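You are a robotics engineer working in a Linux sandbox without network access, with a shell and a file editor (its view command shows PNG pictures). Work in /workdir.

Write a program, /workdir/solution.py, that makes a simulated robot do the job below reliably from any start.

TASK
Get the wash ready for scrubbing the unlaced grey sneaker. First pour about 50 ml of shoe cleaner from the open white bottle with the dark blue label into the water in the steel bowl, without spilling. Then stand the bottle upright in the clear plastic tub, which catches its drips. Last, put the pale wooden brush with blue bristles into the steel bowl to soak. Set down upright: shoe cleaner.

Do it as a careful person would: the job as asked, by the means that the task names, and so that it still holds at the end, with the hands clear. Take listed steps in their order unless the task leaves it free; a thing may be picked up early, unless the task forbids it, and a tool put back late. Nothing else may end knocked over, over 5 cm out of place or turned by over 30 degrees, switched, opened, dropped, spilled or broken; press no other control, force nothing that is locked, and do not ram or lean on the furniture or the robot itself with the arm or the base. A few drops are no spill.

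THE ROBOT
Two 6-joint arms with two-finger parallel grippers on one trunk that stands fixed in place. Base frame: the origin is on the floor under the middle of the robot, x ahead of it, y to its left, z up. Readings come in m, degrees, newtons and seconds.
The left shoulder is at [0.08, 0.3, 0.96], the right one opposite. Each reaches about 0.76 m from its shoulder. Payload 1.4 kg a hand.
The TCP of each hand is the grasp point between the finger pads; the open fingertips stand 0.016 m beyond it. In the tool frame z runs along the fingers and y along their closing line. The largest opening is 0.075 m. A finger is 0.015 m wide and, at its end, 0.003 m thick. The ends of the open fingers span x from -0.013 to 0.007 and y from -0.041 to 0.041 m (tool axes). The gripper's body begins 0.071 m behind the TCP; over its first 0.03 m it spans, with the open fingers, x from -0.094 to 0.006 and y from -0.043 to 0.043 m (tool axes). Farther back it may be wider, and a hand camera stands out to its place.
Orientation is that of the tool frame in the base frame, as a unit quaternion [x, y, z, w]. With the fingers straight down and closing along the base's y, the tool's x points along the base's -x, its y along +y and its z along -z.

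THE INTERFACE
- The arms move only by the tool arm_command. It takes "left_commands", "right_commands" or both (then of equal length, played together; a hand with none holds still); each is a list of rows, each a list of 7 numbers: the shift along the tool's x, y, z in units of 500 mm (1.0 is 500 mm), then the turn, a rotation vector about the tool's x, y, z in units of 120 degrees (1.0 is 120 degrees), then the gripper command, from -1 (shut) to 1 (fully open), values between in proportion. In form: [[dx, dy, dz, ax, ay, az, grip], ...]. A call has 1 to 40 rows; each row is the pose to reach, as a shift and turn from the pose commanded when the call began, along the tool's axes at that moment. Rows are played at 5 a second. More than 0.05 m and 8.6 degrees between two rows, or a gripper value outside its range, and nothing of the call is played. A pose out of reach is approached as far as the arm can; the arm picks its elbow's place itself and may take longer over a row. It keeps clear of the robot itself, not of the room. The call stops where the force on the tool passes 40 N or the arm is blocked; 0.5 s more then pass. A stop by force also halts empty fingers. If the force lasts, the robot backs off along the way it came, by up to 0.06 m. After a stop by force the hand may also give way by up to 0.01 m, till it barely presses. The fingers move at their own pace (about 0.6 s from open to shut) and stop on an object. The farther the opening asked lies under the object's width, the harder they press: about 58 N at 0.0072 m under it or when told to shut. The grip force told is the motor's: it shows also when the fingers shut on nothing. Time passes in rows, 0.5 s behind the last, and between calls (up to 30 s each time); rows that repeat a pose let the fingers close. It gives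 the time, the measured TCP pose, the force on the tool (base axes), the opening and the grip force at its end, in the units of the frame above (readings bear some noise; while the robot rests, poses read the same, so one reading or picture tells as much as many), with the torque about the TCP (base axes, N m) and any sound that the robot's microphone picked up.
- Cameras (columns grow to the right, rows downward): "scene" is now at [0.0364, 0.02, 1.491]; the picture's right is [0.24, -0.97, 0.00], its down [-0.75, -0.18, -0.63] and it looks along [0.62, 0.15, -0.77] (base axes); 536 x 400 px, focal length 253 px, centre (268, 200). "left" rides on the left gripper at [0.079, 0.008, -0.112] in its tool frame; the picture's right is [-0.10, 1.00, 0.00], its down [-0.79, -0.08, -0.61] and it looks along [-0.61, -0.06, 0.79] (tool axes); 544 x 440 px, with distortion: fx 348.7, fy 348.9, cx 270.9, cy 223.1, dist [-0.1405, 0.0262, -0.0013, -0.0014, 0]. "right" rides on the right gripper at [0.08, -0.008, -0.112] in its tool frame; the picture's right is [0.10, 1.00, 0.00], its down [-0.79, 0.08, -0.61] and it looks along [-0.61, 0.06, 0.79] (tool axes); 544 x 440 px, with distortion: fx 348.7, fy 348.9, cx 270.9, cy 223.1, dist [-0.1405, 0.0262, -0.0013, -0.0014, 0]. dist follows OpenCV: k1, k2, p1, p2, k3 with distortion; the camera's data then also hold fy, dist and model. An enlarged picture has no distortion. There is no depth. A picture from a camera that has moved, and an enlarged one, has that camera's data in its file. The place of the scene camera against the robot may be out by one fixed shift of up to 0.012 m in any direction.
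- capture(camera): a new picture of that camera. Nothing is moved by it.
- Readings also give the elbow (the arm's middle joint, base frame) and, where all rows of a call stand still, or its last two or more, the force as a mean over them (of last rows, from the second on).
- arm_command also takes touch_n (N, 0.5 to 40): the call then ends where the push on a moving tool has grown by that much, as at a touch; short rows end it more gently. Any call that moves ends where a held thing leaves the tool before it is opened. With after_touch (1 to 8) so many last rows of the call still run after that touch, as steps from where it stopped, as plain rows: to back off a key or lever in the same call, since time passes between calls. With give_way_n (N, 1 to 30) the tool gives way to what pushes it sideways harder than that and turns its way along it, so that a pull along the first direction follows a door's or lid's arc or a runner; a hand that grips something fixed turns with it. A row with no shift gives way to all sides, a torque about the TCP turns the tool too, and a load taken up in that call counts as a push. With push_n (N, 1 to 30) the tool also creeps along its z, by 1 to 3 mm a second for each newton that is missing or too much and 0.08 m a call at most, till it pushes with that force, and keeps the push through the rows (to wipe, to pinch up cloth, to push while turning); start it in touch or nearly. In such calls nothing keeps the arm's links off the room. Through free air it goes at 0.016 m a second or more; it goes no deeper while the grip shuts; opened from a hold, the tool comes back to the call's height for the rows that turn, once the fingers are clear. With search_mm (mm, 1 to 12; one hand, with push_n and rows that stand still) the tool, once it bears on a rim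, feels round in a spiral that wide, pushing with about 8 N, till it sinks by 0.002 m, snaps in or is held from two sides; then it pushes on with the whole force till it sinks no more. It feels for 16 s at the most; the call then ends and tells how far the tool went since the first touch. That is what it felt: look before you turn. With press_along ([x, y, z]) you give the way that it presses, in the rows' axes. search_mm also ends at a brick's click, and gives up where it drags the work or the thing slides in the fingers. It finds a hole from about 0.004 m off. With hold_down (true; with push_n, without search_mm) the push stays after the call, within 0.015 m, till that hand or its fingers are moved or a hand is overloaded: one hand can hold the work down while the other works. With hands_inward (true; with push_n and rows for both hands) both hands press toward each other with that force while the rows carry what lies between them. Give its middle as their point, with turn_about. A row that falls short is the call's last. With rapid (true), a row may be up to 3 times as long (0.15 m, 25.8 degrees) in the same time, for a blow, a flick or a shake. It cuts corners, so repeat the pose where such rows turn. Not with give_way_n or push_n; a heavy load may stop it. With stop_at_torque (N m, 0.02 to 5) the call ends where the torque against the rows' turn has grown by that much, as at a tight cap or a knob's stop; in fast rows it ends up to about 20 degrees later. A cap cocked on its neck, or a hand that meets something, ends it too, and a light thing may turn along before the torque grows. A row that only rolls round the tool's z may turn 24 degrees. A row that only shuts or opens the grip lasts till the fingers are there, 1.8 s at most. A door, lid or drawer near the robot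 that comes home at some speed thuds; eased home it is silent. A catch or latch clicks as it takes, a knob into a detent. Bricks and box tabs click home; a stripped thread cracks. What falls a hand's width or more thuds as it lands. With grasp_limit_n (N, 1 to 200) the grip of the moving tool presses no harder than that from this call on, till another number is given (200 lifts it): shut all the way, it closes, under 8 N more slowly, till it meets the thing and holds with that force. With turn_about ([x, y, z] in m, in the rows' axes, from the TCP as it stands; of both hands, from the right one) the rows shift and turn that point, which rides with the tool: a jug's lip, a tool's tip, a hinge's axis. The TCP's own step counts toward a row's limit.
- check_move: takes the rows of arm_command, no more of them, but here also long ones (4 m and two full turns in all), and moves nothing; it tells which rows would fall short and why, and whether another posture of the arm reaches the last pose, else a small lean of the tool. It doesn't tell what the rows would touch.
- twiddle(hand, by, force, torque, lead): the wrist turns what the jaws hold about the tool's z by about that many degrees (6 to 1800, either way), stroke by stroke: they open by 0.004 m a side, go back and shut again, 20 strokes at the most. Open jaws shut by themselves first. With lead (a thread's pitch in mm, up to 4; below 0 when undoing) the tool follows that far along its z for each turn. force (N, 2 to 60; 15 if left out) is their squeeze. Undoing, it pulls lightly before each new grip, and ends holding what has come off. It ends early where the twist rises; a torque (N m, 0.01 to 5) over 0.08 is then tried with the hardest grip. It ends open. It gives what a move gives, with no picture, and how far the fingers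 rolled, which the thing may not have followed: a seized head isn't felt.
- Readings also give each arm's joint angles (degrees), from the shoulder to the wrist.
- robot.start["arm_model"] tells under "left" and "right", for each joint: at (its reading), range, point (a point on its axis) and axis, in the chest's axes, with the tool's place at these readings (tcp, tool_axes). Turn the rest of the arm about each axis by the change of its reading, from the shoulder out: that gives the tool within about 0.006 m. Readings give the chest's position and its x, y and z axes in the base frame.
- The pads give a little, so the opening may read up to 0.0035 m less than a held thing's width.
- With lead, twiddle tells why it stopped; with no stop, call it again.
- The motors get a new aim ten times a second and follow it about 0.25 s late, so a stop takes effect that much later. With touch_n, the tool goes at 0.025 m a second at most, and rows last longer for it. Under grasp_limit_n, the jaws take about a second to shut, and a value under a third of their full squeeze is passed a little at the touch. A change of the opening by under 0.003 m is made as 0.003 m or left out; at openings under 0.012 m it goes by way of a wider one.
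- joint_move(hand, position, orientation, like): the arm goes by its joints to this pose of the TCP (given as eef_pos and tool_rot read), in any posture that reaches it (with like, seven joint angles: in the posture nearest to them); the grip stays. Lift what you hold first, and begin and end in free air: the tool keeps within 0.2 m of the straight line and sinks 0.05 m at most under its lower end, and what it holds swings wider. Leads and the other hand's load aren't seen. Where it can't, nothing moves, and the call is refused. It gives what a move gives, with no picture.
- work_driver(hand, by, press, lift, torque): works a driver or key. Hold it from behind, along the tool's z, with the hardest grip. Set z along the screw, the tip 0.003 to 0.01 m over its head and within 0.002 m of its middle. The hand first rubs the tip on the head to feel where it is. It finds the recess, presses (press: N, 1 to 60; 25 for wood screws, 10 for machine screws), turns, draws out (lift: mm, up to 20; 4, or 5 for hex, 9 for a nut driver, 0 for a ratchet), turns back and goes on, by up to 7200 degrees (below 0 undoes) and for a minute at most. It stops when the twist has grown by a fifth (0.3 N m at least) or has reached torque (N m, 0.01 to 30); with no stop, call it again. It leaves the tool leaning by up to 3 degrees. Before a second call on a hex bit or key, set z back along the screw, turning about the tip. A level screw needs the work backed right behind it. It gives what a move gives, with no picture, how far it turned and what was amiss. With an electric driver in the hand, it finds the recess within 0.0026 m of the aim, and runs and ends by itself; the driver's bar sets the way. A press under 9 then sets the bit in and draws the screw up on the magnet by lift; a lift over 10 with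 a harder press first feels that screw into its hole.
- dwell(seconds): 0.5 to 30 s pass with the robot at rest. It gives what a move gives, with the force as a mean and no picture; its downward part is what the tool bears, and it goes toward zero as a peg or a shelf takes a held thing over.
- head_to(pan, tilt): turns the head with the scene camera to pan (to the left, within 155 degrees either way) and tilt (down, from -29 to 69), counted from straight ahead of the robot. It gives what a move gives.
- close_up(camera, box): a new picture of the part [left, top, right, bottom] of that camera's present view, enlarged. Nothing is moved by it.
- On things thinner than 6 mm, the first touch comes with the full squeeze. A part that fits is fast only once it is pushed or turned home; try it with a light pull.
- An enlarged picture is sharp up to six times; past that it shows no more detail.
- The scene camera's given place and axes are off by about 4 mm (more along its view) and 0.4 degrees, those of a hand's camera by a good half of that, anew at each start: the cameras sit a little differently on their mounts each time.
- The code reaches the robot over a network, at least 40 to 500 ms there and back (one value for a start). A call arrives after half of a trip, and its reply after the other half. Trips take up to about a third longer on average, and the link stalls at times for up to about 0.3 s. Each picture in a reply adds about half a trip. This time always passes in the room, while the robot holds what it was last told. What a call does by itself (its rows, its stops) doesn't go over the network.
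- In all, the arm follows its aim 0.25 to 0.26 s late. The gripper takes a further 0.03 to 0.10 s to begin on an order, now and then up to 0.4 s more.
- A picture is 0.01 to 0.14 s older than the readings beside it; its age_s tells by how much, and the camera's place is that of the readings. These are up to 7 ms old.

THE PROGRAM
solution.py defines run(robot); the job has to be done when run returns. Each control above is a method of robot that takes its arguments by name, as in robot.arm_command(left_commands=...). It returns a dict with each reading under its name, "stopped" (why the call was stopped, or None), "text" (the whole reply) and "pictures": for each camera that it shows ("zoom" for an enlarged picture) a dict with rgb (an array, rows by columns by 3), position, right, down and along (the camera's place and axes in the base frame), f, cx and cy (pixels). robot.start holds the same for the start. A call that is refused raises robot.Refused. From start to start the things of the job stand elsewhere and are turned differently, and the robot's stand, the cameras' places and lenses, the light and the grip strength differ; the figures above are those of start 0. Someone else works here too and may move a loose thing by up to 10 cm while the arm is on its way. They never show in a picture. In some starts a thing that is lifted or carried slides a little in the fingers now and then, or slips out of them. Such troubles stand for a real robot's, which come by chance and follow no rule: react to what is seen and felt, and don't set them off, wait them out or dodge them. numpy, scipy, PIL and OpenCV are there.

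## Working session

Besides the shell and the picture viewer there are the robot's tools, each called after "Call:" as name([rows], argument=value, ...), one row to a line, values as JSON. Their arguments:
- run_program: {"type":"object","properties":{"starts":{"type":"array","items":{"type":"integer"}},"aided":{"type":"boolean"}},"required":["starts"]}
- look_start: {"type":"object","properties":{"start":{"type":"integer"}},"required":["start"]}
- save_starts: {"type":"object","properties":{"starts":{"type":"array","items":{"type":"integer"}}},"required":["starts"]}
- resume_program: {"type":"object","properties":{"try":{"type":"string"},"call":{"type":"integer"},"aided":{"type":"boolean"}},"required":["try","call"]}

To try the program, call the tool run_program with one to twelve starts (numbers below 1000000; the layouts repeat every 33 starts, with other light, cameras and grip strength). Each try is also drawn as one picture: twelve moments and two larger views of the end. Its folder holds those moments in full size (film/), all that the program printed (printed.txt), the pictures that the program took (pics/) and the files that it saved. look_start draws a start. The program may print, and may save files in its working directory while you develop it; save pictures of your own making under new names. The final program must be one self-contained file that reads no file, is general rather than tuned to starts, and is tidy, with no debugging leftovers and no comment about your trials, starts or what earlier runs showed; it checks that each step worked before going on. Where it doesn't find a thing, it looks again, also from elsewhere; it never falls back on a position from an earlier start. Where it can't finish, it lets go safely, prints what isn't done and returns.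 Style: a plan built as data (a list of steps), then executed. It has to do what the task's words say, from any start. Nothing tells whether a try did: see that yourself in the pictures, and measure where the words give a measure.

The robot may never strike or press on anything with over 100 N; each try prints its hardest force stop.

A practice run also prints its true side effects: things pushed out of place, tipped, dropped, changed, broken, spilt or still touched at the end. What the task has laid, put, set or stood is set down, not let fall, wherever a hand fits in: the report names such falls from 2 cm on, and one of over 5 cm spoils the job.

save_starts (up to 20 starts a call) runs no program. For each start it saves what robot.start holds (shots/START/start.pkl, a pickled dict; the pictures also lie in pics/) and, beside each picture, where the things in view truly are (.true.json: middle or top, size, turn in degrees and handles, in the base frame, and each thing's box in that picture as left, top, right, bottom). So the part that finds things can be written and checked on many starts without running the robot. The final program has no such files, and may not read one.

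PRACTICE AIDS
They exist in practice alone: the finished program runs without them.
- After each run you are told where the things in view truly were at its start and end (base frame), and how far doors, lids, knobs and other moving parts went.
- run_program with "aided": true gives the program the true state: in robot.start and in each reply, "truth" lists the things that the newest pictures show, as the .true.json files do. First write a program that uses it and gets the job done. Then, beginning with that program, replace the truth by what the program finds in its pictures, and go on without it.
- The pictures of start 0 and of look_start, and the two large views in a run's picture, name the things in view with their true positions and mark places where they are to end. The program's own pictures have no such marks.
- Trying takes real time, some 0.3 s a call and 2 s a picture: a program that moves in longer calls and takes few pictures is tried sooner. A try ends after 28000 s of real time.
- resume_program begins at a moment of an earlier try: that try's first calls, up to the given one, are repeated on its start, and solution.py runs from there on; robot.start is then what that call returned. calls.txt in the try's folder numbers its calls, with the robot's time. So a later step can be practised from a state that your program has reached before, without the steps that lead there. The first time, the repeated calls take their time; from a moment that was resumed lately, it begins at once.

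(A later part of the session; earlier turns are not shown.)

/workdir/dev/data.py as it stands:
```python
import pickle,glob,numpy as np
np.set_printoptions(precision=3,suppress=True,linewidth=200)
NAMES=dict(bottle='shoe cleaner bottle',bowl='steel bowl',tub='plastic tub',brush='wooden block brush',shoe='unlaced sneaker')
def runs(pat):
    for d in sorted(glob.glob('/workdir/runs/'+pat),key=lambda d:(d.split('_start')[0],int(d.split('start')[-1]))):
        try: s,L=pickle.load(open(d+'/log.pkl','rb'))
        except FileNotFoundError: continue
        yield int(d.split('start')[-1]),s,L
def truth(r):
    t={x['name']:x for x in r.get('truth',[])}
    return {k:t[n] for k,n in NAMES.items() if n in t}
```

```bash
cd /workdir; cat src/e_plan.py
```

```text
# ---------------------------------------------------------------- choosing poses

# point: the TCP from the thing's foot, in base axes; short: how far the TCP may end from the thing's middle
Grasp = namedtuple("Grasp", "arm point rot width short")
ROOMY, TIGHT = 0.02, 0.004             # gaps to other things: ample, and the least allowed
FIRST_ROLL, LAST_ROLL = 45.0, 112.0    # degrees of wrist roll between which the pour takes place


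def choose(options, gap_of, least=TIGHT):
    """Of (cost, option) pairs the one with most room for its cost, or None; costs count as lost gap."""
    best, best_score = None, -np.inf
    for cost, option in sorted(options, key=lambda pair: pair[0]):
        if ROOMY - cost <= best_score:
            break
        gap = gap_of(option)
        if gap >= least and min(gap, ROOMY) - cost > best_score:
            best, best_score = option, min(gap, ROOMY) - cost
    return best


def gap_along(arm, poses, things, hold=None, opening=WIDEST):
    """The least gap on straight lines through poses; minus infinity if they are out of reach."""
    path = arm.path_through(poses, step=0.04)
    return -np.inf if path is None else arm.clearance(path, things, hold, opening)


def raised(arm, pose, by, spare=0.0):
    """A pose higher up, drawn in toward the arm's base as far as is needed for so much bend to spare at the elbow."""
    def drawn_in(distance):
        return pose[0] + by * UP - distance * heading(arm.bearing(pose[0])), pose[1]

    def reached(distance):
        joints = arm.solve(*drawn_in(distance))
        return joints is not None and joints @ ELBOW > STRAIGHTEST_ELBOW + np.radians(spare)

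    short, enough = 0.0, 0.0 if reached(0.0) else 0.1
    while enough - short > 0.001:
        middle = (short + enough) / 2
        short, enough = (short, middle) if reached(middle) else (middle, enough)
    return drawn_in(enough)


def lifted(arm, pose, by):
    """A pose higher up, and not at full stretch, where the arm follows poorly."""
    return raised(arm, pose, by, spare=3.0)


def way_out(arm, pose):
    """From a grasp, the poses that take the open fingers off the thing and then well clear of it."""
    near, far = ((pose[0] - back * pose[1][:, 2], pose[1]) for back in (0.07, 0.12))
    return [lifted(arm, near, 0.0), lifted(arm, far, 0.05)]


def grasp_pose(grasp, thing):
    """The pose of a grasp, or as near to it as the arm reaches."""
    return raised(grasp.arm, (thing.foot + grasp.point, grasp.rot), 0.0)


def hold_at(pose, thing, width):
    """How a thing lies in a hand that shuts on it at this pose: as it stands, but centred between the pads."""
    tcp, rot = pose
    yaw = azimuth(np.cross(rot[:, 1], UP))
    if len(thing.yaws) > 1:
        yaw += (thing.yaw - yaw + 90.0) % 180.0 - 90.0
    aside = (at_height(thing.foot, tcp[2]) - tcp) @ rot[:, 1]
    return Hold(thing, (thing.foot - tcp) @ rot - [0.0, aside, 0.0], rot.T @ yawed(yaw), width)


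def grasp_gap(grasp, thing, others, fully=True):
    """Room for the open hand to come in to a grasp; unless it is to be reached fully, it may fall short."""
    if fully and grasp.arm.solve(thing.foot + grasp.point, grasp.rot) is None:
        return -np.inf
    pose = grasp_pose(grasp, thing)
    if apart(pose[0], thing.foot) > grasp.short:
        return -np.inf
    return gap_along(grasp.arm, [pose, *way_out(grasp.arm, pose)], others)


def standing_pose(arm, hold, foot, swing):
    """The hand's pose that has a held thing upright at a place, the fingers swung from the arm's bearing."""
    rot = yawed(arm.bearing(foot) + swing) @ hold.rot.T
    return foot - rot @ hold.foot, rot


def set_down_poses(arm, hold, foot, others, over):
    """Poses so high over a place and on it, for standing a held thing there and backing away; or None."""
    def gap(pose):
        if arm.solve(pose[0] + over * UP, pose[1]) is None:
            return -np.inf
        return min(gap_along(arm, [pose, raised(arm, pose, over)], others, hold),
                   gap_along(arm, [pose, *way_out(arm, pose)], others))

    swings = (0, -10, 10, -20, 20, -35, 35)
    pose = choose([(2e-4 * abs(swing), standing_pose(arm, hold, foot, swing)) for swing in swings], gap)
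    return pose and [raised(arm, pose, over), pose]


def body_grasp(arm, bottle, others):
    """A side grasp for pouring, low enough in pitch for the stream to miss the fingers; or None."""
    grips = [(22.0, 0.108, 0.0), (17.0, 0.114, 0.003), (12.0, 0.12, 0.007)]
    options = [(cost + 2e-4 * abs(swing), Grasp(arm, height * UP, tool_axes(arm.bearing(bottle.foot) + swing, pitch), 0.061, 0.01))
               for (pitch, height, cost), swing in product(grips, (0, -10, 10, -20, 20, -30, 30))]
    return choose(options, lambda grasp: grasp_gap(grasp, bottle, others))


def neck_grasp(arms, bottle, others):
    """A grasp of the neck, which reaches farther and keeps the hand above the other things; or None."""
    options = []
    for arm, pitch, swing in product(arms, (28, 20, 16, 13, 11, 9, 7, 4, 0, -5), (0, -15, 15)):
        rot = tool_axes(arm.bearing(bottle.foot) + swing, pitch)
        grasp = Grasp(arm, 0.18 * UP + 0.004 * at_height(rot[:, 2], 0.0), rot, 0.025, 0.022)
        short = apart(grasp_pose(grasp, bottle)[0], bottle.foot + grasp.point)
        options.append((2e-4 * (28 - pitch + abs(swing)) + 0.8 * short + 60.0 * short ** 2, grasp))
    return choose(options, lambda grasp: grasp_gap(grasp, bottle, others, fully=False))


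def brush_grasp(arms, brush, others, bowl=None):
    """A grasp across the brush's block; given a bowl, one from which that hand can lay it in. Or None."""
    def gap(grasp):
        room = grasp_gap(grasp, brush, others)
        if bowl is None or room < TIGHT:
            return room
        poses = soaking_poses(grasp.arm, hold_at(grasp_pose(grasp, brush), brush, grasp.width), bowl, others)
        return min(room, gap_along(grasp.arm, poses, others)) if poses else -np.inf

    options = []
    for arm, end, pitch, lean, skew in product(arms, (0, 180), range(90, 30, -10), (0, -10, 10, -20, 20), (0, -12, 12)):
        rot = tool_axes(brush.yaw + end + skew, pitch, lean)
        cost = 5e-5 * abs(pitch - 70) + 3e-4 * abs(lean) + 4e-4 * abs(skew) + 0.025 * apart(arm.base, (bowl or brush).foot)
        options.append((cost, Grasp(arm, (brush.height - 0.008) * UP, rot, brush.width, 0.015)))
    return choose(options, gap)


def carrying_poses(arm, goal, others):
    """The way for a held thing to a pose, no higher than the things in between need; or None."""
    now = raised(arm, arm.pose, 0.0)
    above_goal = now[0][2] - goal[0][2]
    options = [(0.08 * by, [now, lifted(arm, now, by), raised(arm, goal, max(0.0, above_goal + by)), goal])
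               for by in (0.0, 0.02, 0.04, 0.065, 0.09)]
    return choose(options, lambda poses: gap_along(arm, poses, others, arm.hold), least=-0.01)


def free_places(bare, thing, others):
    """Places on bare table with room for a thing."""
    room = cv2.distanceTransform(cv2.medianBlur(np.uint8(bare), 3), cv2.DIST_L2, 5) * CELL
    reach = (np.linalg.norm(thing.balls[:, :2], axis=1) + thing.balls[:, 3]).max()
    places = GRID[::5, ::5][room[::5, ::5] > reach + 0.008]
    for other in others:
        places = places[other.distance(places + 0.7 * other.height * UP) > reach + 0.03]
    return places


def rolled(pose, degrees):
    """A pose after rolling the wrist alone, to the left."""
    rot = pose[1] @ yawed(-degrees)
    return pose[0] + pose[1] @ ROLL_AXIS - rot @ ROLL_AXIS, rot


def pouring_poses(arm, hold, bowl, others):
    """The way from upright beside the bowl to where rolling the wrist alone pours into it; or None."""
    def gap(poses):
        rolls = np.linspace(0.0, LAST_ROLL - FIRST_ROLL, 4)[1:]
        return gap_along(arm, poses + [rolled(poses[-1], roll) for roll in rolls], others, hold)

    mouth = hold.foot + hold.thing.height * hold.rot[:, 2]
    options = []
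    for swing, short, higher in product((0, -10, 10, -20, 20), (0.0, 0.015, 0.03), (0.0, 0.01, 0.022)):
        towards = arm.bearing(bowl.foot) + swing
        rot, left = tool_axes(towards, 0.0, -90.0), heading(towards + 90.0)
        aim = bowl.foot + (0.175 + higher) * UP - 0.018 * left - short * heading(towards)
        leaning = rolled((aim - rot @ mouth, rot), FIRST_ROLL - 90.0)
        upright = lifted(arm, standing_pose(arm, hold, at_height(aim - 0.11 * left, TABLE), 0.0), 0.11)
        options.append((2e-4 * abs(swing) + 0.3 * short + 0.6 * higher, [upright, lifted(arm, leaning, 0.025), leaning]))
    return choose(options, gap)


def soaking_poses(arm, hold, bowl, others):
    """Poses over the bowl and in it, with the held brush just afloat and as level as the reach allows; or None."""
    def gap(pose):
        return -np.inf if arm.solve(*pose) is None else gap_along(arm, [pose, raised(arm, pose, 0.1)], others)

    bearing, options = arm.bearing(bowl.foot), []
    for steeper, short, swing in product((0, 10, -10, 20, -20), (0.0, 0.008), (0, -25, 25)):
        lie = yawed(bearing + swing) @ turn([0.0, np.radians(steeper), 0.0])
        foot = bowl.foot + (bowl.level + 0.008) * UP - short * heading(bearing) - hold.thing.height / 2 * lie[:, 2]
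        rot = lie @ hold.rot.T
        options.append((1e-4 * abs(swing) + 3e-4 * abs(steeper) + 0.4 * short, (foot - rot @ hold.foot, rot)))
    pose = choose(options, gap)
    return pose and [raised(arm, pose, 0.1), pose]
```

```bash
cd /workdir; cat src/f_job.py; cat dev/log.py dev/nopour.py
```

```text
# ---------------------------------------------------------------- the job

Step = namedtuple("Step", "goal action arguments back")    # back: how many steps to go back after trouble
MOST_TROUBLES = 12
MILLILITRES_PER_DEGREE, DOSE_GROWTH = 12.0, 0.42           # of the bottle near level; log of a dose per degree


class Job:
    def __init__(self, robot):
        self.link = Link(robot)
        self.left, self.right = self.arms = Arm(self.link, "left"), Arm(self.link, "right")
        self.bottle, self.bowl, self.tub, self.brush = self.things = Bottle(), Bowl(), Tub(), Brush()
        self.eyes = Eyes(self.link, self.arms, self.things)
        self.shifting = self.soaking = False
        self.water_before, self.poured = None, 0.0

    def plan(self):
        return [
            Step("find the things", self.look_round, (), 0),
            Step("measure the right arm against them", self.measure, (self.right,), 0),
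            Step("measure the left arm against them", self.measure, (self.left,), 0),
            Step("bring the bottle within reach", self.shift,
                 (self.bottle, self.pouring_grasp, self.neck_grasp, self.right, 0.68), 0),
            Step("take the bottle", self.take, (self.bottle, self.pouring_grasp), 1),
            Step("pour 50 ml of cleaner into the bowl", self.pour, (50.0,), 2),
            Step("stand the bottle in the tub", self.stand_in_tub, (), 3),
            Step("bring the brush within reach", self.shift,
                 (self.brush, self.soaking_grasp, self.any_brush_grasp, self.left, 0.48), 0),
            Step("take the brush", self.take, (self.brush, self.soaking_grasp), 1),
            Step("put the brush into the bowl", self.soak, (), 2),
        ]

    # helpers

    def others(self, *apart_from):
        return [thing for thing in self.eyes.standing if thing not in apart_from]

    def carrier(self, thing):
        return next((arm for arm in self.arms if arm.hold and arm.hold.thing is thing), None)

    def pouring_grasp(self, bottle):
        return body_grasp(self.right, bottle, self.others(self.bottle))

    def neck_grasp(self, bottle):
        return neck_grasp(self.arms, bottle, self.others(self.bottle))

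    def soaking_grasp(self, brush):
        return brush_grasp(self.arms, brush, self.others(self.brush), self.bowl)

    def any_brush_grasp(self, brush):
        return brush_grasp(self.arms, brush, self.others(self.brush))

    def expect_unmoved(self):
        for thing in self.eyes.survey(self.others()):
            raise Trouble(f"the {thing.name} has been moved")

    def expect_sighted(self, arm, thing):
        if not self.eyes.sight(arm, thing):
            raise Trouble(f"the {thing.name} is not where it was")

    def expect_held(self, arm):
        if not arm.gripping:
            raise Trouble(f"the {arm.hold.thing.name} has slipped from the fingers")

    def park(self, arm):
        """Take an empty hand out from among the things and out of the scene camera's view of them."""
        side = np.sign(arm.base[1])
        goal = arm.solve(arm.base + 0.275 * heading(23.0 * side) + 0.97 * UP, tool_axes(23.0 * side, 88.0))
        if np.abs(goal - arm.joints).max() > 0.1:
            if arm.among_things:
                arm.among_things = False
                arm.move(*way_out(arm, arm.pose), speed=0.08)
            arm.travel(goal, self.others())
        if arm.grip < 1.0:
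            arm.set_opening(WIDEST)

    def overlook(self, arm, towards):
        """Hold an empty hand where its camera shows the table in a direction."""
        reach = min(apart(towards, arm.base) - 0.16, 0.56)
        bearing = arm.bearing(towards)
        arm.travel(arm.solve(arm.base + reach * heading(bearing) + (TABLE + 0.22) * UP, tool_axes(bearing, 55.0)), self.others())

    def carry(self, arm, goal):
        poses = carrying_poses(arm, goal, self.others())
        if poses is None:
            raise Trouble(f"there is no way for the {arm.hold.thing.name}")
        arm.move(*poses[1:])
        self.expect_held(arm)

    def bring(self, arm, target, choose_poses):
        """Carry a held thing to the first of some poses at a target, look again there, and choose them anew."""
        def measured_poses():
            self.eyes.sight_held(arm)
            self.eyes.watch(arm)
            poses = choose_poses(arm, arm.hold, target, self.others())
            if poses is None:
                raise Trouble(f"the hand cannot reach the {target.name}")
            return poses

        self.carry(arm, measured_poses()[0])
        self.expect_unmoved()
        return measured_poses()

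    def set_down(self, arm, over, pose):
        """Lower a held thing, let it take its own weight, let go, and back away."""
        thing = arm.hold.thing
        arm.settle(*over, within=0.003)
        arm.move(pose, speed=0.05, free=False)
        if arm.pose[0][2] > pose[0][2] + 0.02:
            arm.move(over, speed=0.05, free=False)
            raise Trouble(f"something is in the way of the {thing.name}")
        arm.unload(*raised(arm, pose, -0.004))
        self.leave(arm)
        arm.set_opening(WIDEST)
        self.park(arm)

    def leave(self, arm):
        """Note that a held thing is now under the hand."""
        foot, rot = arm.held_pose(arm.joints)
        arm.hold.thing.foot, arm.hold.thing.yaw = at_height(foot, TABLE), azimuth(rot[:, 0])
        arm.hold, arm.among_things = None, True
        arm.expect_load(0.0)

    # steps

    def look_round(self):
        """Find every thing that is in no hand; what is missing is looked for again from elsewhere."""
        def loose():
            return [thing for thing in self.things if not self.carrier(thing) and not (thing is self.brush and self.soaking)]

        def missing():
            return [thing for thing in loose() if thing.foot is None]

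        for arm in self.arms:
            if not arm.hold:
                self.park(arm)
        if self.eyes.view is None:
            self.eyes.face(3.0)
            self.eyes.calibrate(self.bowl)
        self.eyes.survey(loose())
        if self.poured and self.brush in loose() and self.bowl.foot is not None:
            if self.brush.foot is None or apart(self.brush.foot, self.bowl.foot) < self.bowl.radius:
                self.soaking = self.brush.floats_in(self.bowl, self.eyes.close_look(self.bowl, self.bowl.foot))
        for arm, aside in product(self.arms, (0.0, -0.2, 0.2)):
            if missing() and not arm.hold:
                self.overlook(arm, WORK_AREA + [0.1, aside, 0.0])
                picture = self.eyes.through_hand(arm)
                self.park(arm)
                for thing in missing():
                    self.eyes.locate(thing, picture)
        for thing in missing():
            raise Trouble(f"the {thing.name} is not to be seen")

    def measure(self, arm):
        self.overlook(arm, self.bottle.foot)
        self.expect_sighted(arm, self.bottle)
        self.park(arm)

    def shift(self, thing, working_grasp, first_grasp, worker, reach):
        """If no grasp fit for the work reaches a thing, first move it to a free place nearer the working arm."""
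        if not self.carrier(thing):
            self.shifting = working_grasp(thing) is None
        if not self.shifting:
            return
        self.take(thing, first_grasp)
        arm, moved = self.carrier(thing), type(thing)()
        places = free_places(self.eyes.bare, thing, self.others())
        for place in sorted(places, key=lambda place: apart(place, thing.foot) + 3.0 * max(0.0, apart(place, worker.base) - reach))[:80]:
            poses = set_down_poses(arm, arm.hold, place, self.others(), over=0.025)
            if poses:
                moved.foot, moved.yaw = place, azimuth(poses[1][1] @ arm.hold.rot[:, 0])
                if working_grasp(moved):
                    break
        else:
            raise Trouble(f"there is no free place for the {thing.name}")
        self.carry(arm, poses[0])
        self.set_down(arm, *poses)
        self.shifting = False
        self.look_round()

    def take(self, thing, choose_grasp):
        """Come in to a grasp in stages, looking at each, then shut the fingers and lift a little."""
        if self.carrier(thing):
            return
        grasp = choose_grasp(thing)
        if grasp is None:
            raise Trouble(f"no grasp reaches the {thing.name}")
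        arm = grasp.arm
        near, far = way_out(arm, grasp_pose(grasp, thing))
        arm.travel(arm.solve(*far), self.others())
        self.expect_unmoved()
        arm.among_things = True
        arm.move(near)
        self.expect_sighted(arm, thing)
        arm.settle(*way_out(arm, grasp_pose(grasp, thing))[0], within=0.004)
        arm.move(grasp_pose(grasp, thing), speed=0.04)
        self.eyes.sight(arm, thing)
        arm.settle(*grasp_pose(grasp, thing), within=0.004)
        if apart(arm.pose[0], thing.foot) > grasp.short or abs((arm.pose[0] - thing.foot - grasp.point)[2]) > 0.008:
            raise Trouble(f"the fingers do not get round the {thing.name}")
        arm.set_opening(0.0)
        if abs(arm.read("width") - grasp.width) > 0.008:
            raise Trouble(f"the fingers have missed the {thing.name}")
        arm.hold, arm.among_things = hold_at(arm.pose, thing, arm.read("width")), False
        arm.expect_load(thing.weight, 0.3 * thing.weight)
        arm.move(lifted(arm, arm.pose, 0.025), speed=0.06)
        self.expect_held(arm)

    def pour(self, amount):
        if self.poured > amount - 4.0:
            return
        arm = self.right
        upright, halfway, leaning = self.bring(arm, self.bowl, pouring_poses)
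        arm.move(halfway, leaning)
        arm.settle(*leaning, within=0.006)
        command = arm.command
        try:
            self.dose(arm, command, amount)
        finally:
            if arm.gripping and not arm.adrift:
                arm.send(np.linspace(arm.command, command, 10)[1:])
                arm.move(halfway, upright)

    def calm_water(self, known):
        """Millilitres in the bowl. Stirred water reads high, so a changed reading has to hold for a while."""
        level, last = self.eyes.water(self.bowl), known
        for count in range(6):
            if None not in (level, last) and abs(level - last) < 2.0:
                return level
            self.link.call("dwell", seconds=2.0)
            level, last = self.eyes.water(self.bowl), level if count else None
        raise Trouble("the water's level cannot be read")

    def dose(self, arm, leaning, amount):
        """Pour in short dips of the wrist, each as much deeper as the rise of the water calls for."""
        if self.water_before is None:
            self.water_before = self.calm_water(None)
        top, earlier = FIRST_ROLL + 10.0, self.poured
        while self.poured < amount - 3.0:
            if top > LAST_ROLL:
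                raise Trouble("no more cleaner comes out")
            dip = top - FIRST_ROLL + np.array([-8, -7, -5, -3, -1, 0, 0, 0, 0, -2, -5] + [-8] * 9)
            arm.send(leaning - np.radians(dip)[:, None] * ROLL)
            self.expect_held(arm)
            dose = self.calm_water(self.water_before + self.poured) - self.water_before - self.poured
            self.poured += dose
            print("dip", round(top, 1), round(self.poured, 1))
            wanted = np.clip(amount - self.poured, 1.0, 12.0)
            if self.poured - earlier < 2.5:
                top += 5.0 * wanted / 12.0
            else:
                top += dose / MILLILITRES_PER_DEGREE + np.clip(np.log(wanted / max(dose, 1.0)) / DOSE_GROWTH, -3.0, 2.5)

    def stand_in_tub(self):
        def tub_poses(arm, hold, tub, others):
            return set_down_poses(arm, hold, tub.foot + 0.003 * UP, [thing for thing in others if thing is not tub], over=0.06)

        self.set_down(self.right, *self.bring(self.right, self.tub, tub_poses))
        self.look_round()
        if box_distance(self.bottle.foot - self.tub.foot, self.tub.yaw, self.tub.length, self.tub.width) > -0.035:
            raise Trouble("the bottle does not stand in the tub")

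    def soak(self):
        arm = self.carrier(self.brush)
        over, afloat = self.bring(arm, self.bowl, soaking_poses)
        arm.settle(*over, within=0.005)
        arm.move(afloat, speed=0.06, free=False)
        self.leave(arm)
        arm.set_opening(WIDEST)
        arm.move(over, speed=0.05)
        arm.among_things = False
        self.look_round()
        if not self.soaking:
            raise Trouble("the brush is not in the bowl")

    # trouble

    def recover(self):
        """Free the hands of what they no longer hold, and look afresh."""
        for arm in self.arms:
            if arm.hold and not arm.gripping:
                self.leave(arm)
            if arm.adrift:
                arm.resume()
            if not arm.hold and arm.grip < 1.0:
                arm.set_opening(WIDEST)
        self.look_round()

    def let_go(self):
        """Stand whatever is still held on a free place, and take the hands away."""
        for arm in self.arms:
            if arm.gripping:
                places = sorted(free_places(self.eyes.bare, arm.hold.thing, self.others()), key=lambda place: apart(place, arm.pose[0]))
                poses = next(filter(None, (set_down_poses(arm, arm.hold, place, self.others(), 0.025) for place in places)), None)
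                if poses:
                    self.carry(arm, poses[0])
                    self.set_down(arm, *poses)
            else:
                self.park(arm)


def run(robot):
    job = Job(robot)
    plan, index, troubles, shaken = job.plan(), 0, 0, False
    while not job.soaking and troubles < MOST_TROUBLES:
        step = plan[index]
        try:
            if shaken:
                job.recover()
                index, shaken = index - step.back, False
            else:
                step.action(*step.arguments)
                index += 1
        except Trouble as trouble:
            print(f"Trouble while trying to {step.goal}: {trouble}.")
            troubles, shaken = troubles + 1, True
    if job.soaking:
        print(f"Done: about {job.poured:.0f} ml poured, the bottle is in the tub, the brush is in the bowl.")
        return
    try:
        job.let_go()
    except Trouble as trouble:
        print(f"Trouble while letting go: {trouble}.")
    print("Not done: " + "; ".join(step.goal for step in plan[index:]) + ".")

import pickle, builtins, time
np.set_printoptions(precision=4,suppress=True,linewidth=200)
LOG=[]; _T0=time.time()
_call=Link.call; _out=open('notes.txt','w')
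def print(*a,**k): builtins.print(f'[{len(LOG)} {time.time()-_T0:.0f}s]',*a,**k,file=_out,flush=True)
_JOB=[]; TRUTH={}
NAMES={'shoe cleaner bottle':'bottle','steel bowl':'bowl','plastic tub':'tub','wooden block brush':'brush'}
def _state():
    if not _JOB: return None
    j=_JOB[0]
    return dict(things={k:(None if getattr(j,k).foot is None else getattr(j,k).foot.copy(),getattr(j,k).yaw) for k in NAMES.values()},raised=j.eyes.raised,
        arms={a.side:dict(offsets=a.offsets.copy(),doubt=a.offset_doubt.copy(),lag=a.lag.copy(),command=a.command.copy(),pose=a.pose,hold=a.hold and (NAMES.get(a.hold.thing.name,'brush'),a.hold.foot,a.hold.rot,a.hold.width)) for a in j.arms})
def _logged(self,control,**k):
    st=_state()
    r=_call(self,control,**k)
    for t in r.get('truth',[]):
        n=NAMES.get(t['name'])
        if n:
            held=_JOB and _JOB[0].carrier(getattr(_JOB[0],n))
            if n in TRUTH and not held and np.linalg.norm(np.subtract(t['centre'],TRUTH[n]['centre']))>0.0025: print('TRUTH moved',n,TRUTH[n]['centre'],t['centre'],t.get('yaw'),t.get('tilt'))
            TRUTH[n]=t
    LOG.append((len(LOG)+1,control,{a:b for a,b in k.items() if 'commands' not in a},{a:b for a,b in r.items() if a!='text'},{a:b for a,b in self.readings.items() if a not in('pictures','text','truth')},st))
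    if r['stopped']: print('STOP',r['stopped'])
    return r
Link.call=_logged
_init=Job.__init__
def _jinit(self,robot): _init(self,robot); _JOB.append(self)
Job.__init__=_jinit
def _trace(cls,name,after):
    f=getattr(cls,name)
    def g(self,*a,**k):
        try: r=f(self,*a,**k)
        except Trouble as t: print(name,'raised',t); raise
        after(self,r,*a,**k); return r
    setattr(cls,name,g)
def _held(arm):
    h=arm.hold; n=NAMES.get(h.thing.name,'brush'); f,r=arm.held_pose(arm.joints); c=f+r[:,2]*h.thing.height/2
    s=f'{n} foot {(h.foot*1e3).round(1)} pitch {np.degrees(np.arctan2(-h.rot[2,2],-h.rot[0,2])):.1f} w {arm.read("width")} load {arm.lag[0]:.2f} tilt {np.degrees(np.arccos(min(1,r[2,2]))):.1f}'
    if n in TRUTH: s+=f' true tilt {TRUTH[n].get("tilt")} est-true {((c-TRUTH[n]["centre"]-_world())*1e3).round(0)}'
    return s
def _world():
    j=_JOB[0]; return at_height(j.tub.foot,0)-at_height(TRUTH['tub']['centre'],0) if 'tub' in TRUTH and j.tub.foot is not None else 0
_trace(Eyes,'sight',lambda s,r,arm,t: print('sight',r,arm.side,t.name,'offs',np.degrees(arm.offsets[:6]).round(1),(arm.offsets[6:]*1e3).round(0),'tcp-foot',((arm.pose[0]-t.foot)*1e3).round(0)))
_trace(Eyes,'sight_held',lambda s,r,arm: print('held',_held(arm)))
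_trace(Eyes,'watch',lambda s,r,arm: print('watch',_held(arm)))
_trace(Arm,'unload',lambda s,r,*p: print(' unload err',((s.pose[0]-p[0])*1e3).round(0),'rot',np.degrees(turn_between(p[1],s.pose[1])).round(1),_held(s)))
_trace(Eyes,'survey',lambda s,r,t: r and print('survey changed',[(x.name,x.foot) for x in r]))
_trace(Arm,'move',lambda s,r,*p,**k: print(' move',s.side,'err',((s.pose[0]-p[-1][0])*1e3).round(0),'rot',np.degrees(turn_between(p[-1][1],s.pose[1])).round(1),_held(s) if s.hold else ''))
_trace(Arm,'set_opening',lambda s,r,o: print(' grip',s.side,o,s.read('width'),s.read('gripper_force')))
for _n in('measure','shift','take','pour','stand_in_tub','soak'): _trace(Job,_n,lambda s,r,*a,_n=_n: print('== done',_n))
_run=run
def run(robot):
    try: _run(robot)
    finally: pickle.dump((robot.start,LOG),open('log.pkl','wb'))
def _dry(self,arm,leaning,amount):
    print('water',self.calm_water(None)); arm.send(leaning-np.radians([2,4,6,8,8,8])[:,None]*ROLL); self.poured=50.0
Job.dose=_dry
```

```bash
cd /workdir; cat dev/replay.py dev/lib.py dev/p1.py dev/r10.py; ls runs; for s in 26 6 31; do echo == $s; grep -E "Trouble|Done|Not done|STOP|TRUTH| dip " runs/019_start$s/notes.txt; done
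```

```text
"""Rebuild a Job as it was before call n of a logged run, serving the logged reply."""
from lib import *
class Fake:
    class Refused(Exception): pass
    def __init__(s,start): s.start=start
def job_at(start,L,n):
    e=L[n-1]; st=e[5]
    job=Job(Fake(start)); job.link.readings=L[n-2][4] if n>1 else start
    for k,(f,y) in st['things'].items(): t=getattr(job,k); t.foot=f; t.yaw=y
    job.eyes.raised=st['raised']
    for a in job.arms:
        s=st['arms'][a.side]; a.offsets=s['offsets'].copy(); a.offset_doubt=s['doubt'].copy(); a.lag=s['lag'].copy(); a.command=s['command']
        if s['hold']: a.hold=Hold(getattr(job,s['hold'][0]),*s['hold'][1:])
    def call(control,**k):
        assert control==e[1],(control,e[1]); job.link.readings=e[4]; return e[3]
    job.link.call=call
    return job,e
SPY=[]
_fit=fit_edges
def fit_edges(picture,placed,mixes,doubt,*a,**k):
    r=_fit(picture,placed,mixes,doubt,*a,**k); SPY.append((picture,placed(0*r[0]),placed(r[0]),r,doubt)); return r
import lib; lib.fit_edges=fit_edges
import sys; sys.path.insert(0,'/workdir/dev')
from data import *
import glob as _g
exec(''.join(open(f).read() for f in sorted(_g.glob('/workdir/src/[a-y]_*.py'))))
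from PIL import Image
def overlay(data,pic,edges,fits=None,S=1):
    im=cv2.resize(np.array(data['rgb']),None,fx=S,fy=S,interpolation=cv2.INTER_CUBIC)
    uv=pic.project(edges[:,0])
    for j,(u,v) in enumerate(uv):
        if abs(u)<3000 and abs(v)<3000: cv2.circle(im,(int(round((u+.5)*S-.5)),int(round((v+.5)*S-.5))),1,(0,255,0) if fits is None or fits[j] else (255,0,0),-1)
    return im
def sheet(ims,cols,scale=1.0,out='/workdir/pics/a.png'):
    ims=[cv2.resize(i,None,fx=scale,fy=scale,interpolation=cv2.INTER_AREA) for i in ims]
    h=max(i.shape[0] for i in ims); w=max(i.shape[1] for i in ims); W=np.zeros((h*((len(ims)+cols-1)//cols),w*cols,3),np.uint8)
    for j,i in enumerate(ims): W[j//cols*h:j//cols*h+i.shape[0],j%cols*w:j%cols*w+i.shape[1]]=i
    Image.fromarray(W).save(out)
from lib import *
import time; sys.path.insert(0,'/workdir'); import kin
class FR: Refused=Exception
def world(i):
    r=FR(); r.start=kin.start(i); l=Link(r); T=kin.layout(i); th={}
    for k,C in dict(bottle=Bottle,bowl=Bowl,tub=Tub,brush=Brush).items():
        t=C(); t.foot=at_height(T[k]['centre'],TABLE); t.yaw=T[k]['yaw']; th[k]=t
    return Arm(l,'left'),Arm(l,'right'),th
def desc(g):
    if g is None: return '-'
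    return f'{g.arm.side[0]} p{np.degrees(np.arcsin(-g.rot[2,2])):.0f} l{np.degrees(np.arcsin(g.rot[2,1])):.0f}'
if __name__=='__main__':
  for i in range(33):
    t0=time.time(); L,R,th=world(i); B,W,T,C=[th[k] for k in('bottle','bowl','tub','brush')]
    g=body_grasp(R,B,[W,T,C]); s=f'{i:2d} R{apart(B.foot,R.base):.3f} body {desc(g)}'
    if g: s+=f' gap {grasp_gap(g,B,[W,T,C])*1e3:.0f}'
    else:
        n=neck_grasp([L,R],B,[W,T,C]); s+=f' neck {desc(n)}'+(f' gap {grasp_gap(n,B,[W,T,C],False)*1e3:.0f} short {(grasp_pose(n,B)[0]-B.foot)@unit(at_height(n.rot[:,2],0))*-1e3:.0f}' if n else '')
        g=Grasp(R,0.108*UP,tool_axes(0,22),0.061,0.01); B.foot=np.array([0.65,-0.3,TABLE])
    h=hold_at(grasp_pose(g,B),B,0.061); pp=pouring_poses(R,h,W,[W,T,C]); sd=set_down_poses(R,h,T.foot,[W,C],0.06)
    s+=' | pour '+('-' if pp is None else f'sw{azimuth(pp[2][1][:,2])-R.bearing(W.foot):.0f} z{rolled(pp[2],45)[0][2]:.3f} gap {gap_along(R,pp+[rolled(pp[2],32),rolled(pp[2],64)],[W,T,C],h)*1e3:.0f}')+f' tub {sd is not None}'
    B.foot=T.foot.copy()
    b=brush_grasp([L,R],C,[W,T,B],W); s+=f' | brush {desc(b)}'
    if b: sps=soaking_poses(b.arm,hold_at(grasp_pose(b,C),C,0.041),W,[W,T,B]); sp=sps[1]; s+=f' gap {grasp_gap(b,C,[W,T,B])*1e3:.0f} soak p{np.degrees(np.arcsin(-sp[1][2,2])):.0f} z{sp[0][2]:.3f} gap {gap_along(b.arm,sps,[W,T,B])*1e3:.0f}'
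    print(s,f'{time.time()-t0:.1f}s')
from replay import *
import sys
ims=[]
for spec in sys.argv[1:]:
    pat,ns=spec.split(':'); _,s,L=next(runs(pat))
    for n in map(int,ns.split(',')):
        e=L[n-1]; P=e[3].get('pictures',{}); print(n,e[1],list(P),truth(e[3]).get('brush'))
        ims+=[np.array(p['rgb']) for p in P.values()]
sheet(ims,3,0.75)
003_start0
004_start20
005_start20
006_start20
007_start20
008_start20
009_start0
009_start2
009_start5
010_start1
010_start12
010_start13
010_start16
010_start18
010_start22
010_start26
010_start27
010_start3
010_start31
010_start7
010_start9
011_start12
012_start2
012_start20
012_start3
013_start0
013_start1
013_start12
013_start14
013_start20
013_start31
013_start4
013_start5
013_start6
013_start7
013_start8
013_start9
014_start4
015_start1
015_start20
015_start4
016_start4
017_start1
017_start4
018_start1
018_start31
018_start4
019_start1
019_start12
019_start26
019_start27
019_start31
019_start4
019_start6
019_start9
== 26
[31 74s] TRUTH moved bottle [0.691, -0.034, 0.845] [0.694, -0.035, 0.844] -166.0 0
[46 119s] STOP stopped in row 8 (right hand): the held thing left the tool; the commanded pose is now the measured one
[46 119s] Trouble while trying to take the bottle: the right arm was stopped: stopped in row 8 (right hand): the held thing left the tool; the commanded pose is now the measured one.
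[77 204s] dip 55.0 0.0
[79 209s] dip 60.0 -0.0
[81 215s] dip 65.0 0.9
[83 221s] dip 70.0 1.0
[85 227s] dip 75.0 1.6
[87 233s] dip 80.0 1.2
[89 247s] dip 85.0 1.4
[95 297s] dip 90.0 4.5
[101 330s] dip 92.8 15.4
[107 398s] dip 93.9 28.7
[113 508s] dip 94.8 42.8
[119 548s] dip 94.3 52.5
[127 594s] Trouble while trying to stand the bottle in the tub: the hand cannot reach the plastic tub.
[130 600s] Trouble while trying to stand the bottle in the tub: the hand cannot reach the plastic tub.
[133 605s] Trouble while trying to stand the bottle in the tub: the hand cannot reach the plastic tub.
[136 611s] Trouble while trying to stand the bottle in the tub: the hand cannot reach the plastic tub.
[139 617s] Trouble while trying to stand the bottle in the tub: the hand cannot reach the plastic tub.
[142 623s] Trouble while trying to stand the bottle in the tub: the hand cannot reach the plastic tub.
[145 628s] Trouble while trying to stand the bottle in the tub: the hand cannot reach the plastic tub.
[148 633s] Trouble while trying to stand the bottle in the tub: the hand cannot reach the plastic tub.
[151 639s] Trouble while trying to stand the bottle in the tub: the hand cannot reach the plastic tub.
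[154 643s] Trouble while trying to stand the bottle in the tub: the hand cannot reach the plastic tub.
[157 649s] Trouble while trying to stand the bottle in the tub: the hand cannot reach the plastic tub.
[165 697s] Not done: stand the bottle in the tub; bring the brush within reach; take the brush; put the brush into the bowl.
== 6
[32 76s] STOP stopped in row 8 (right hand): the held thing left the tool; the commanded pose is now the measured one
[32 76s] Trouble while trying to pour 50 ml of cleaner into the bowl: the right arm was stopped: stopped in row 8 (right hand): the held thing left the tool; the commanded pose is now the measured one.
[66 148s] dip 55.0 -0.6
[68 154s] dip 60.0 -0.6
[70 159s] dip 65.0 -1.0
[72 165s] dip 70.0 -0.9
[74 171s] dip 75.0 -0.4
[76 177s] dip 80.0 -0.5
[78 187s] dip 85.0 0.1
[80 222s] dip 90.0 1.4
[86 259s] dip 95.0 26.8
[92 297s] dip 95.3 45.6
[94 304s] dip 93.9 46.6
[100 335s] dip 96.5 63.9
[112 377s] TRUTH moved bottle [0.715, -0.201, 0.849] [0.719, -0.2, 0.848] -156.0 0
[130 531s] STOP stopped in row 6 (left hand): the held thing left the tool; the commanded pose is now the measured one
[130 531s] Trouble while trying to put the brush into the bowl: the left arm was stopped: stopped in row 6 (left hand): the held thing left the tool; the commanded pose is now the measured one.
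[175 625s] Trouble while trying to put the brush into the bowl: the brush is not to be seen.
[216 707s] Trouble while trying to put the brush into the bowl: the brush is not to be seen.
[257 789s] Trouble while trying to put the brush into the bowl: the brush is not to be seen.
[298 876s] Trouble while trying to put the brush into the bowl: the brush is not to be seen.
[339 963s] Trouble while trying to put the brush into the bowl: the brush is not to be seen.
[380 1043s] Trouble while trying to put the brush into the bowl: the brush is not to be seen.
[421 1132s] Trouble while trying to put the brush into the bowl: the brush is not to be seen.
[462 1213s] Trouble while trying to put the brush into the bowl: the brush is not to be seen.
[503 1291s] Trouble while trying to put the brush into the bowl: the brush is not to be seen.
[544 1369s] Trouble while trying to put the brush into the bowl: the brush is not to be seen.
[544 1369s] Not done: put the brush into the bowl.
== 31
[25 60s] STOP stopped in row 6 (left hand): the held thing left the tool; the commanded pose is now the measured one
[25 60s] Trouble while trying to bring the bottle within reach: the left arm was stopped: stopped in row 6 (left hand): the held thing left the tool; the commanded pose is now the measured one.
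[76 180s] dip 55.0 -0.1
[78 186s] dip 60.0 -1.0
[80 191s] dip 65.0 -0.5
[82 196s] dip 70.0 -0.8
[84 202s] dip 75.0 -0.9
[86 206s] dip 80.0 -0.4
[88 218s] dip 85.0 -0.6
[94 268s] dip 90.0 2.5
[100 307s] dip 95.0 28.3
[106 335s] dip 95.3 45.5
[108 342s] dip 93.8 44.8
[114 470s] dip 96.2 62.6
[126 531s] TRUTH moved bottle [0.742, -0.221, 0.849] [0.745, -0.22, 0.848] 113.0 0
[139 592s] TRUTH moved brush [0.587, -0.139, 0.772] [0.583, -0.14, 0.774] 105.0 2
[148 654s] TRUTH moved brush [0.574, 0.116, 0.799] [0.578, 0.131, 0.8] 24.0 36
[149 734s] TRUTH moved bowl [0.578, 0.113, 0.794] [0.572, 0.11, 0.793] -48.0 0
[149 734s] TRUTH moved brush [0.578, 0.131, 0.8] [0.587, 0.115, 0.8] 164.0 87
[150 894s] TRUTH moved bowl [0.572, 0.11, 0.793] [0.555, 0.126, 0.793] -35.0 0
[150 894s] TRUTH moved brush [0.587, 0.115, 0.8] [0.564, 0.118, 0.808] -88.0 93
[151 900s] TRUTH moved bowl [0.555, 0.126, 0.793] [0.558, 0.129, 0.793] -35.0 0
[151 900s] TRUTH moved brush [0.564, 0.118, 0.808] [0.579, 0.146, 0.82] -79.0 120
[152 910s] TRUTH moved brush [0.579, 0.146, 0.82] [0.552, 0.133, 0.803] -97.0 84
[153 922s] TRUTH moved bowl [0.559, 0.13, 0.793] [0.558, 0.127, 0.793] -32.0 0
[153 922s] TRUTH moved brush [0.552, 0.133, 0.803] [0.566, 0.133, 0.803] -120.0 138
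[154 931s] TRUTH moved bowl [0.558, 0.127, 0.793] [0.559, 0.13, 0.793] -34.0 0
[154 931s] TRUTH moved brush [0.566, 0.133, 0.803] [0.552, 0.137, 0.817] -147.0 118
[155 939s] TRUTH moved brush [0.552, 0.137, 0.817] [0.559, 0.151, 0.802] 172.0 31
[156 950s] TRUTH moved brush [0.559, 0.151, 0.802] [0.561, 0.119, 0.801] 178.0 133
[157 950s] Done: about 63 ml poured, the bottle is in the tub, the brush is in the bowl.
```

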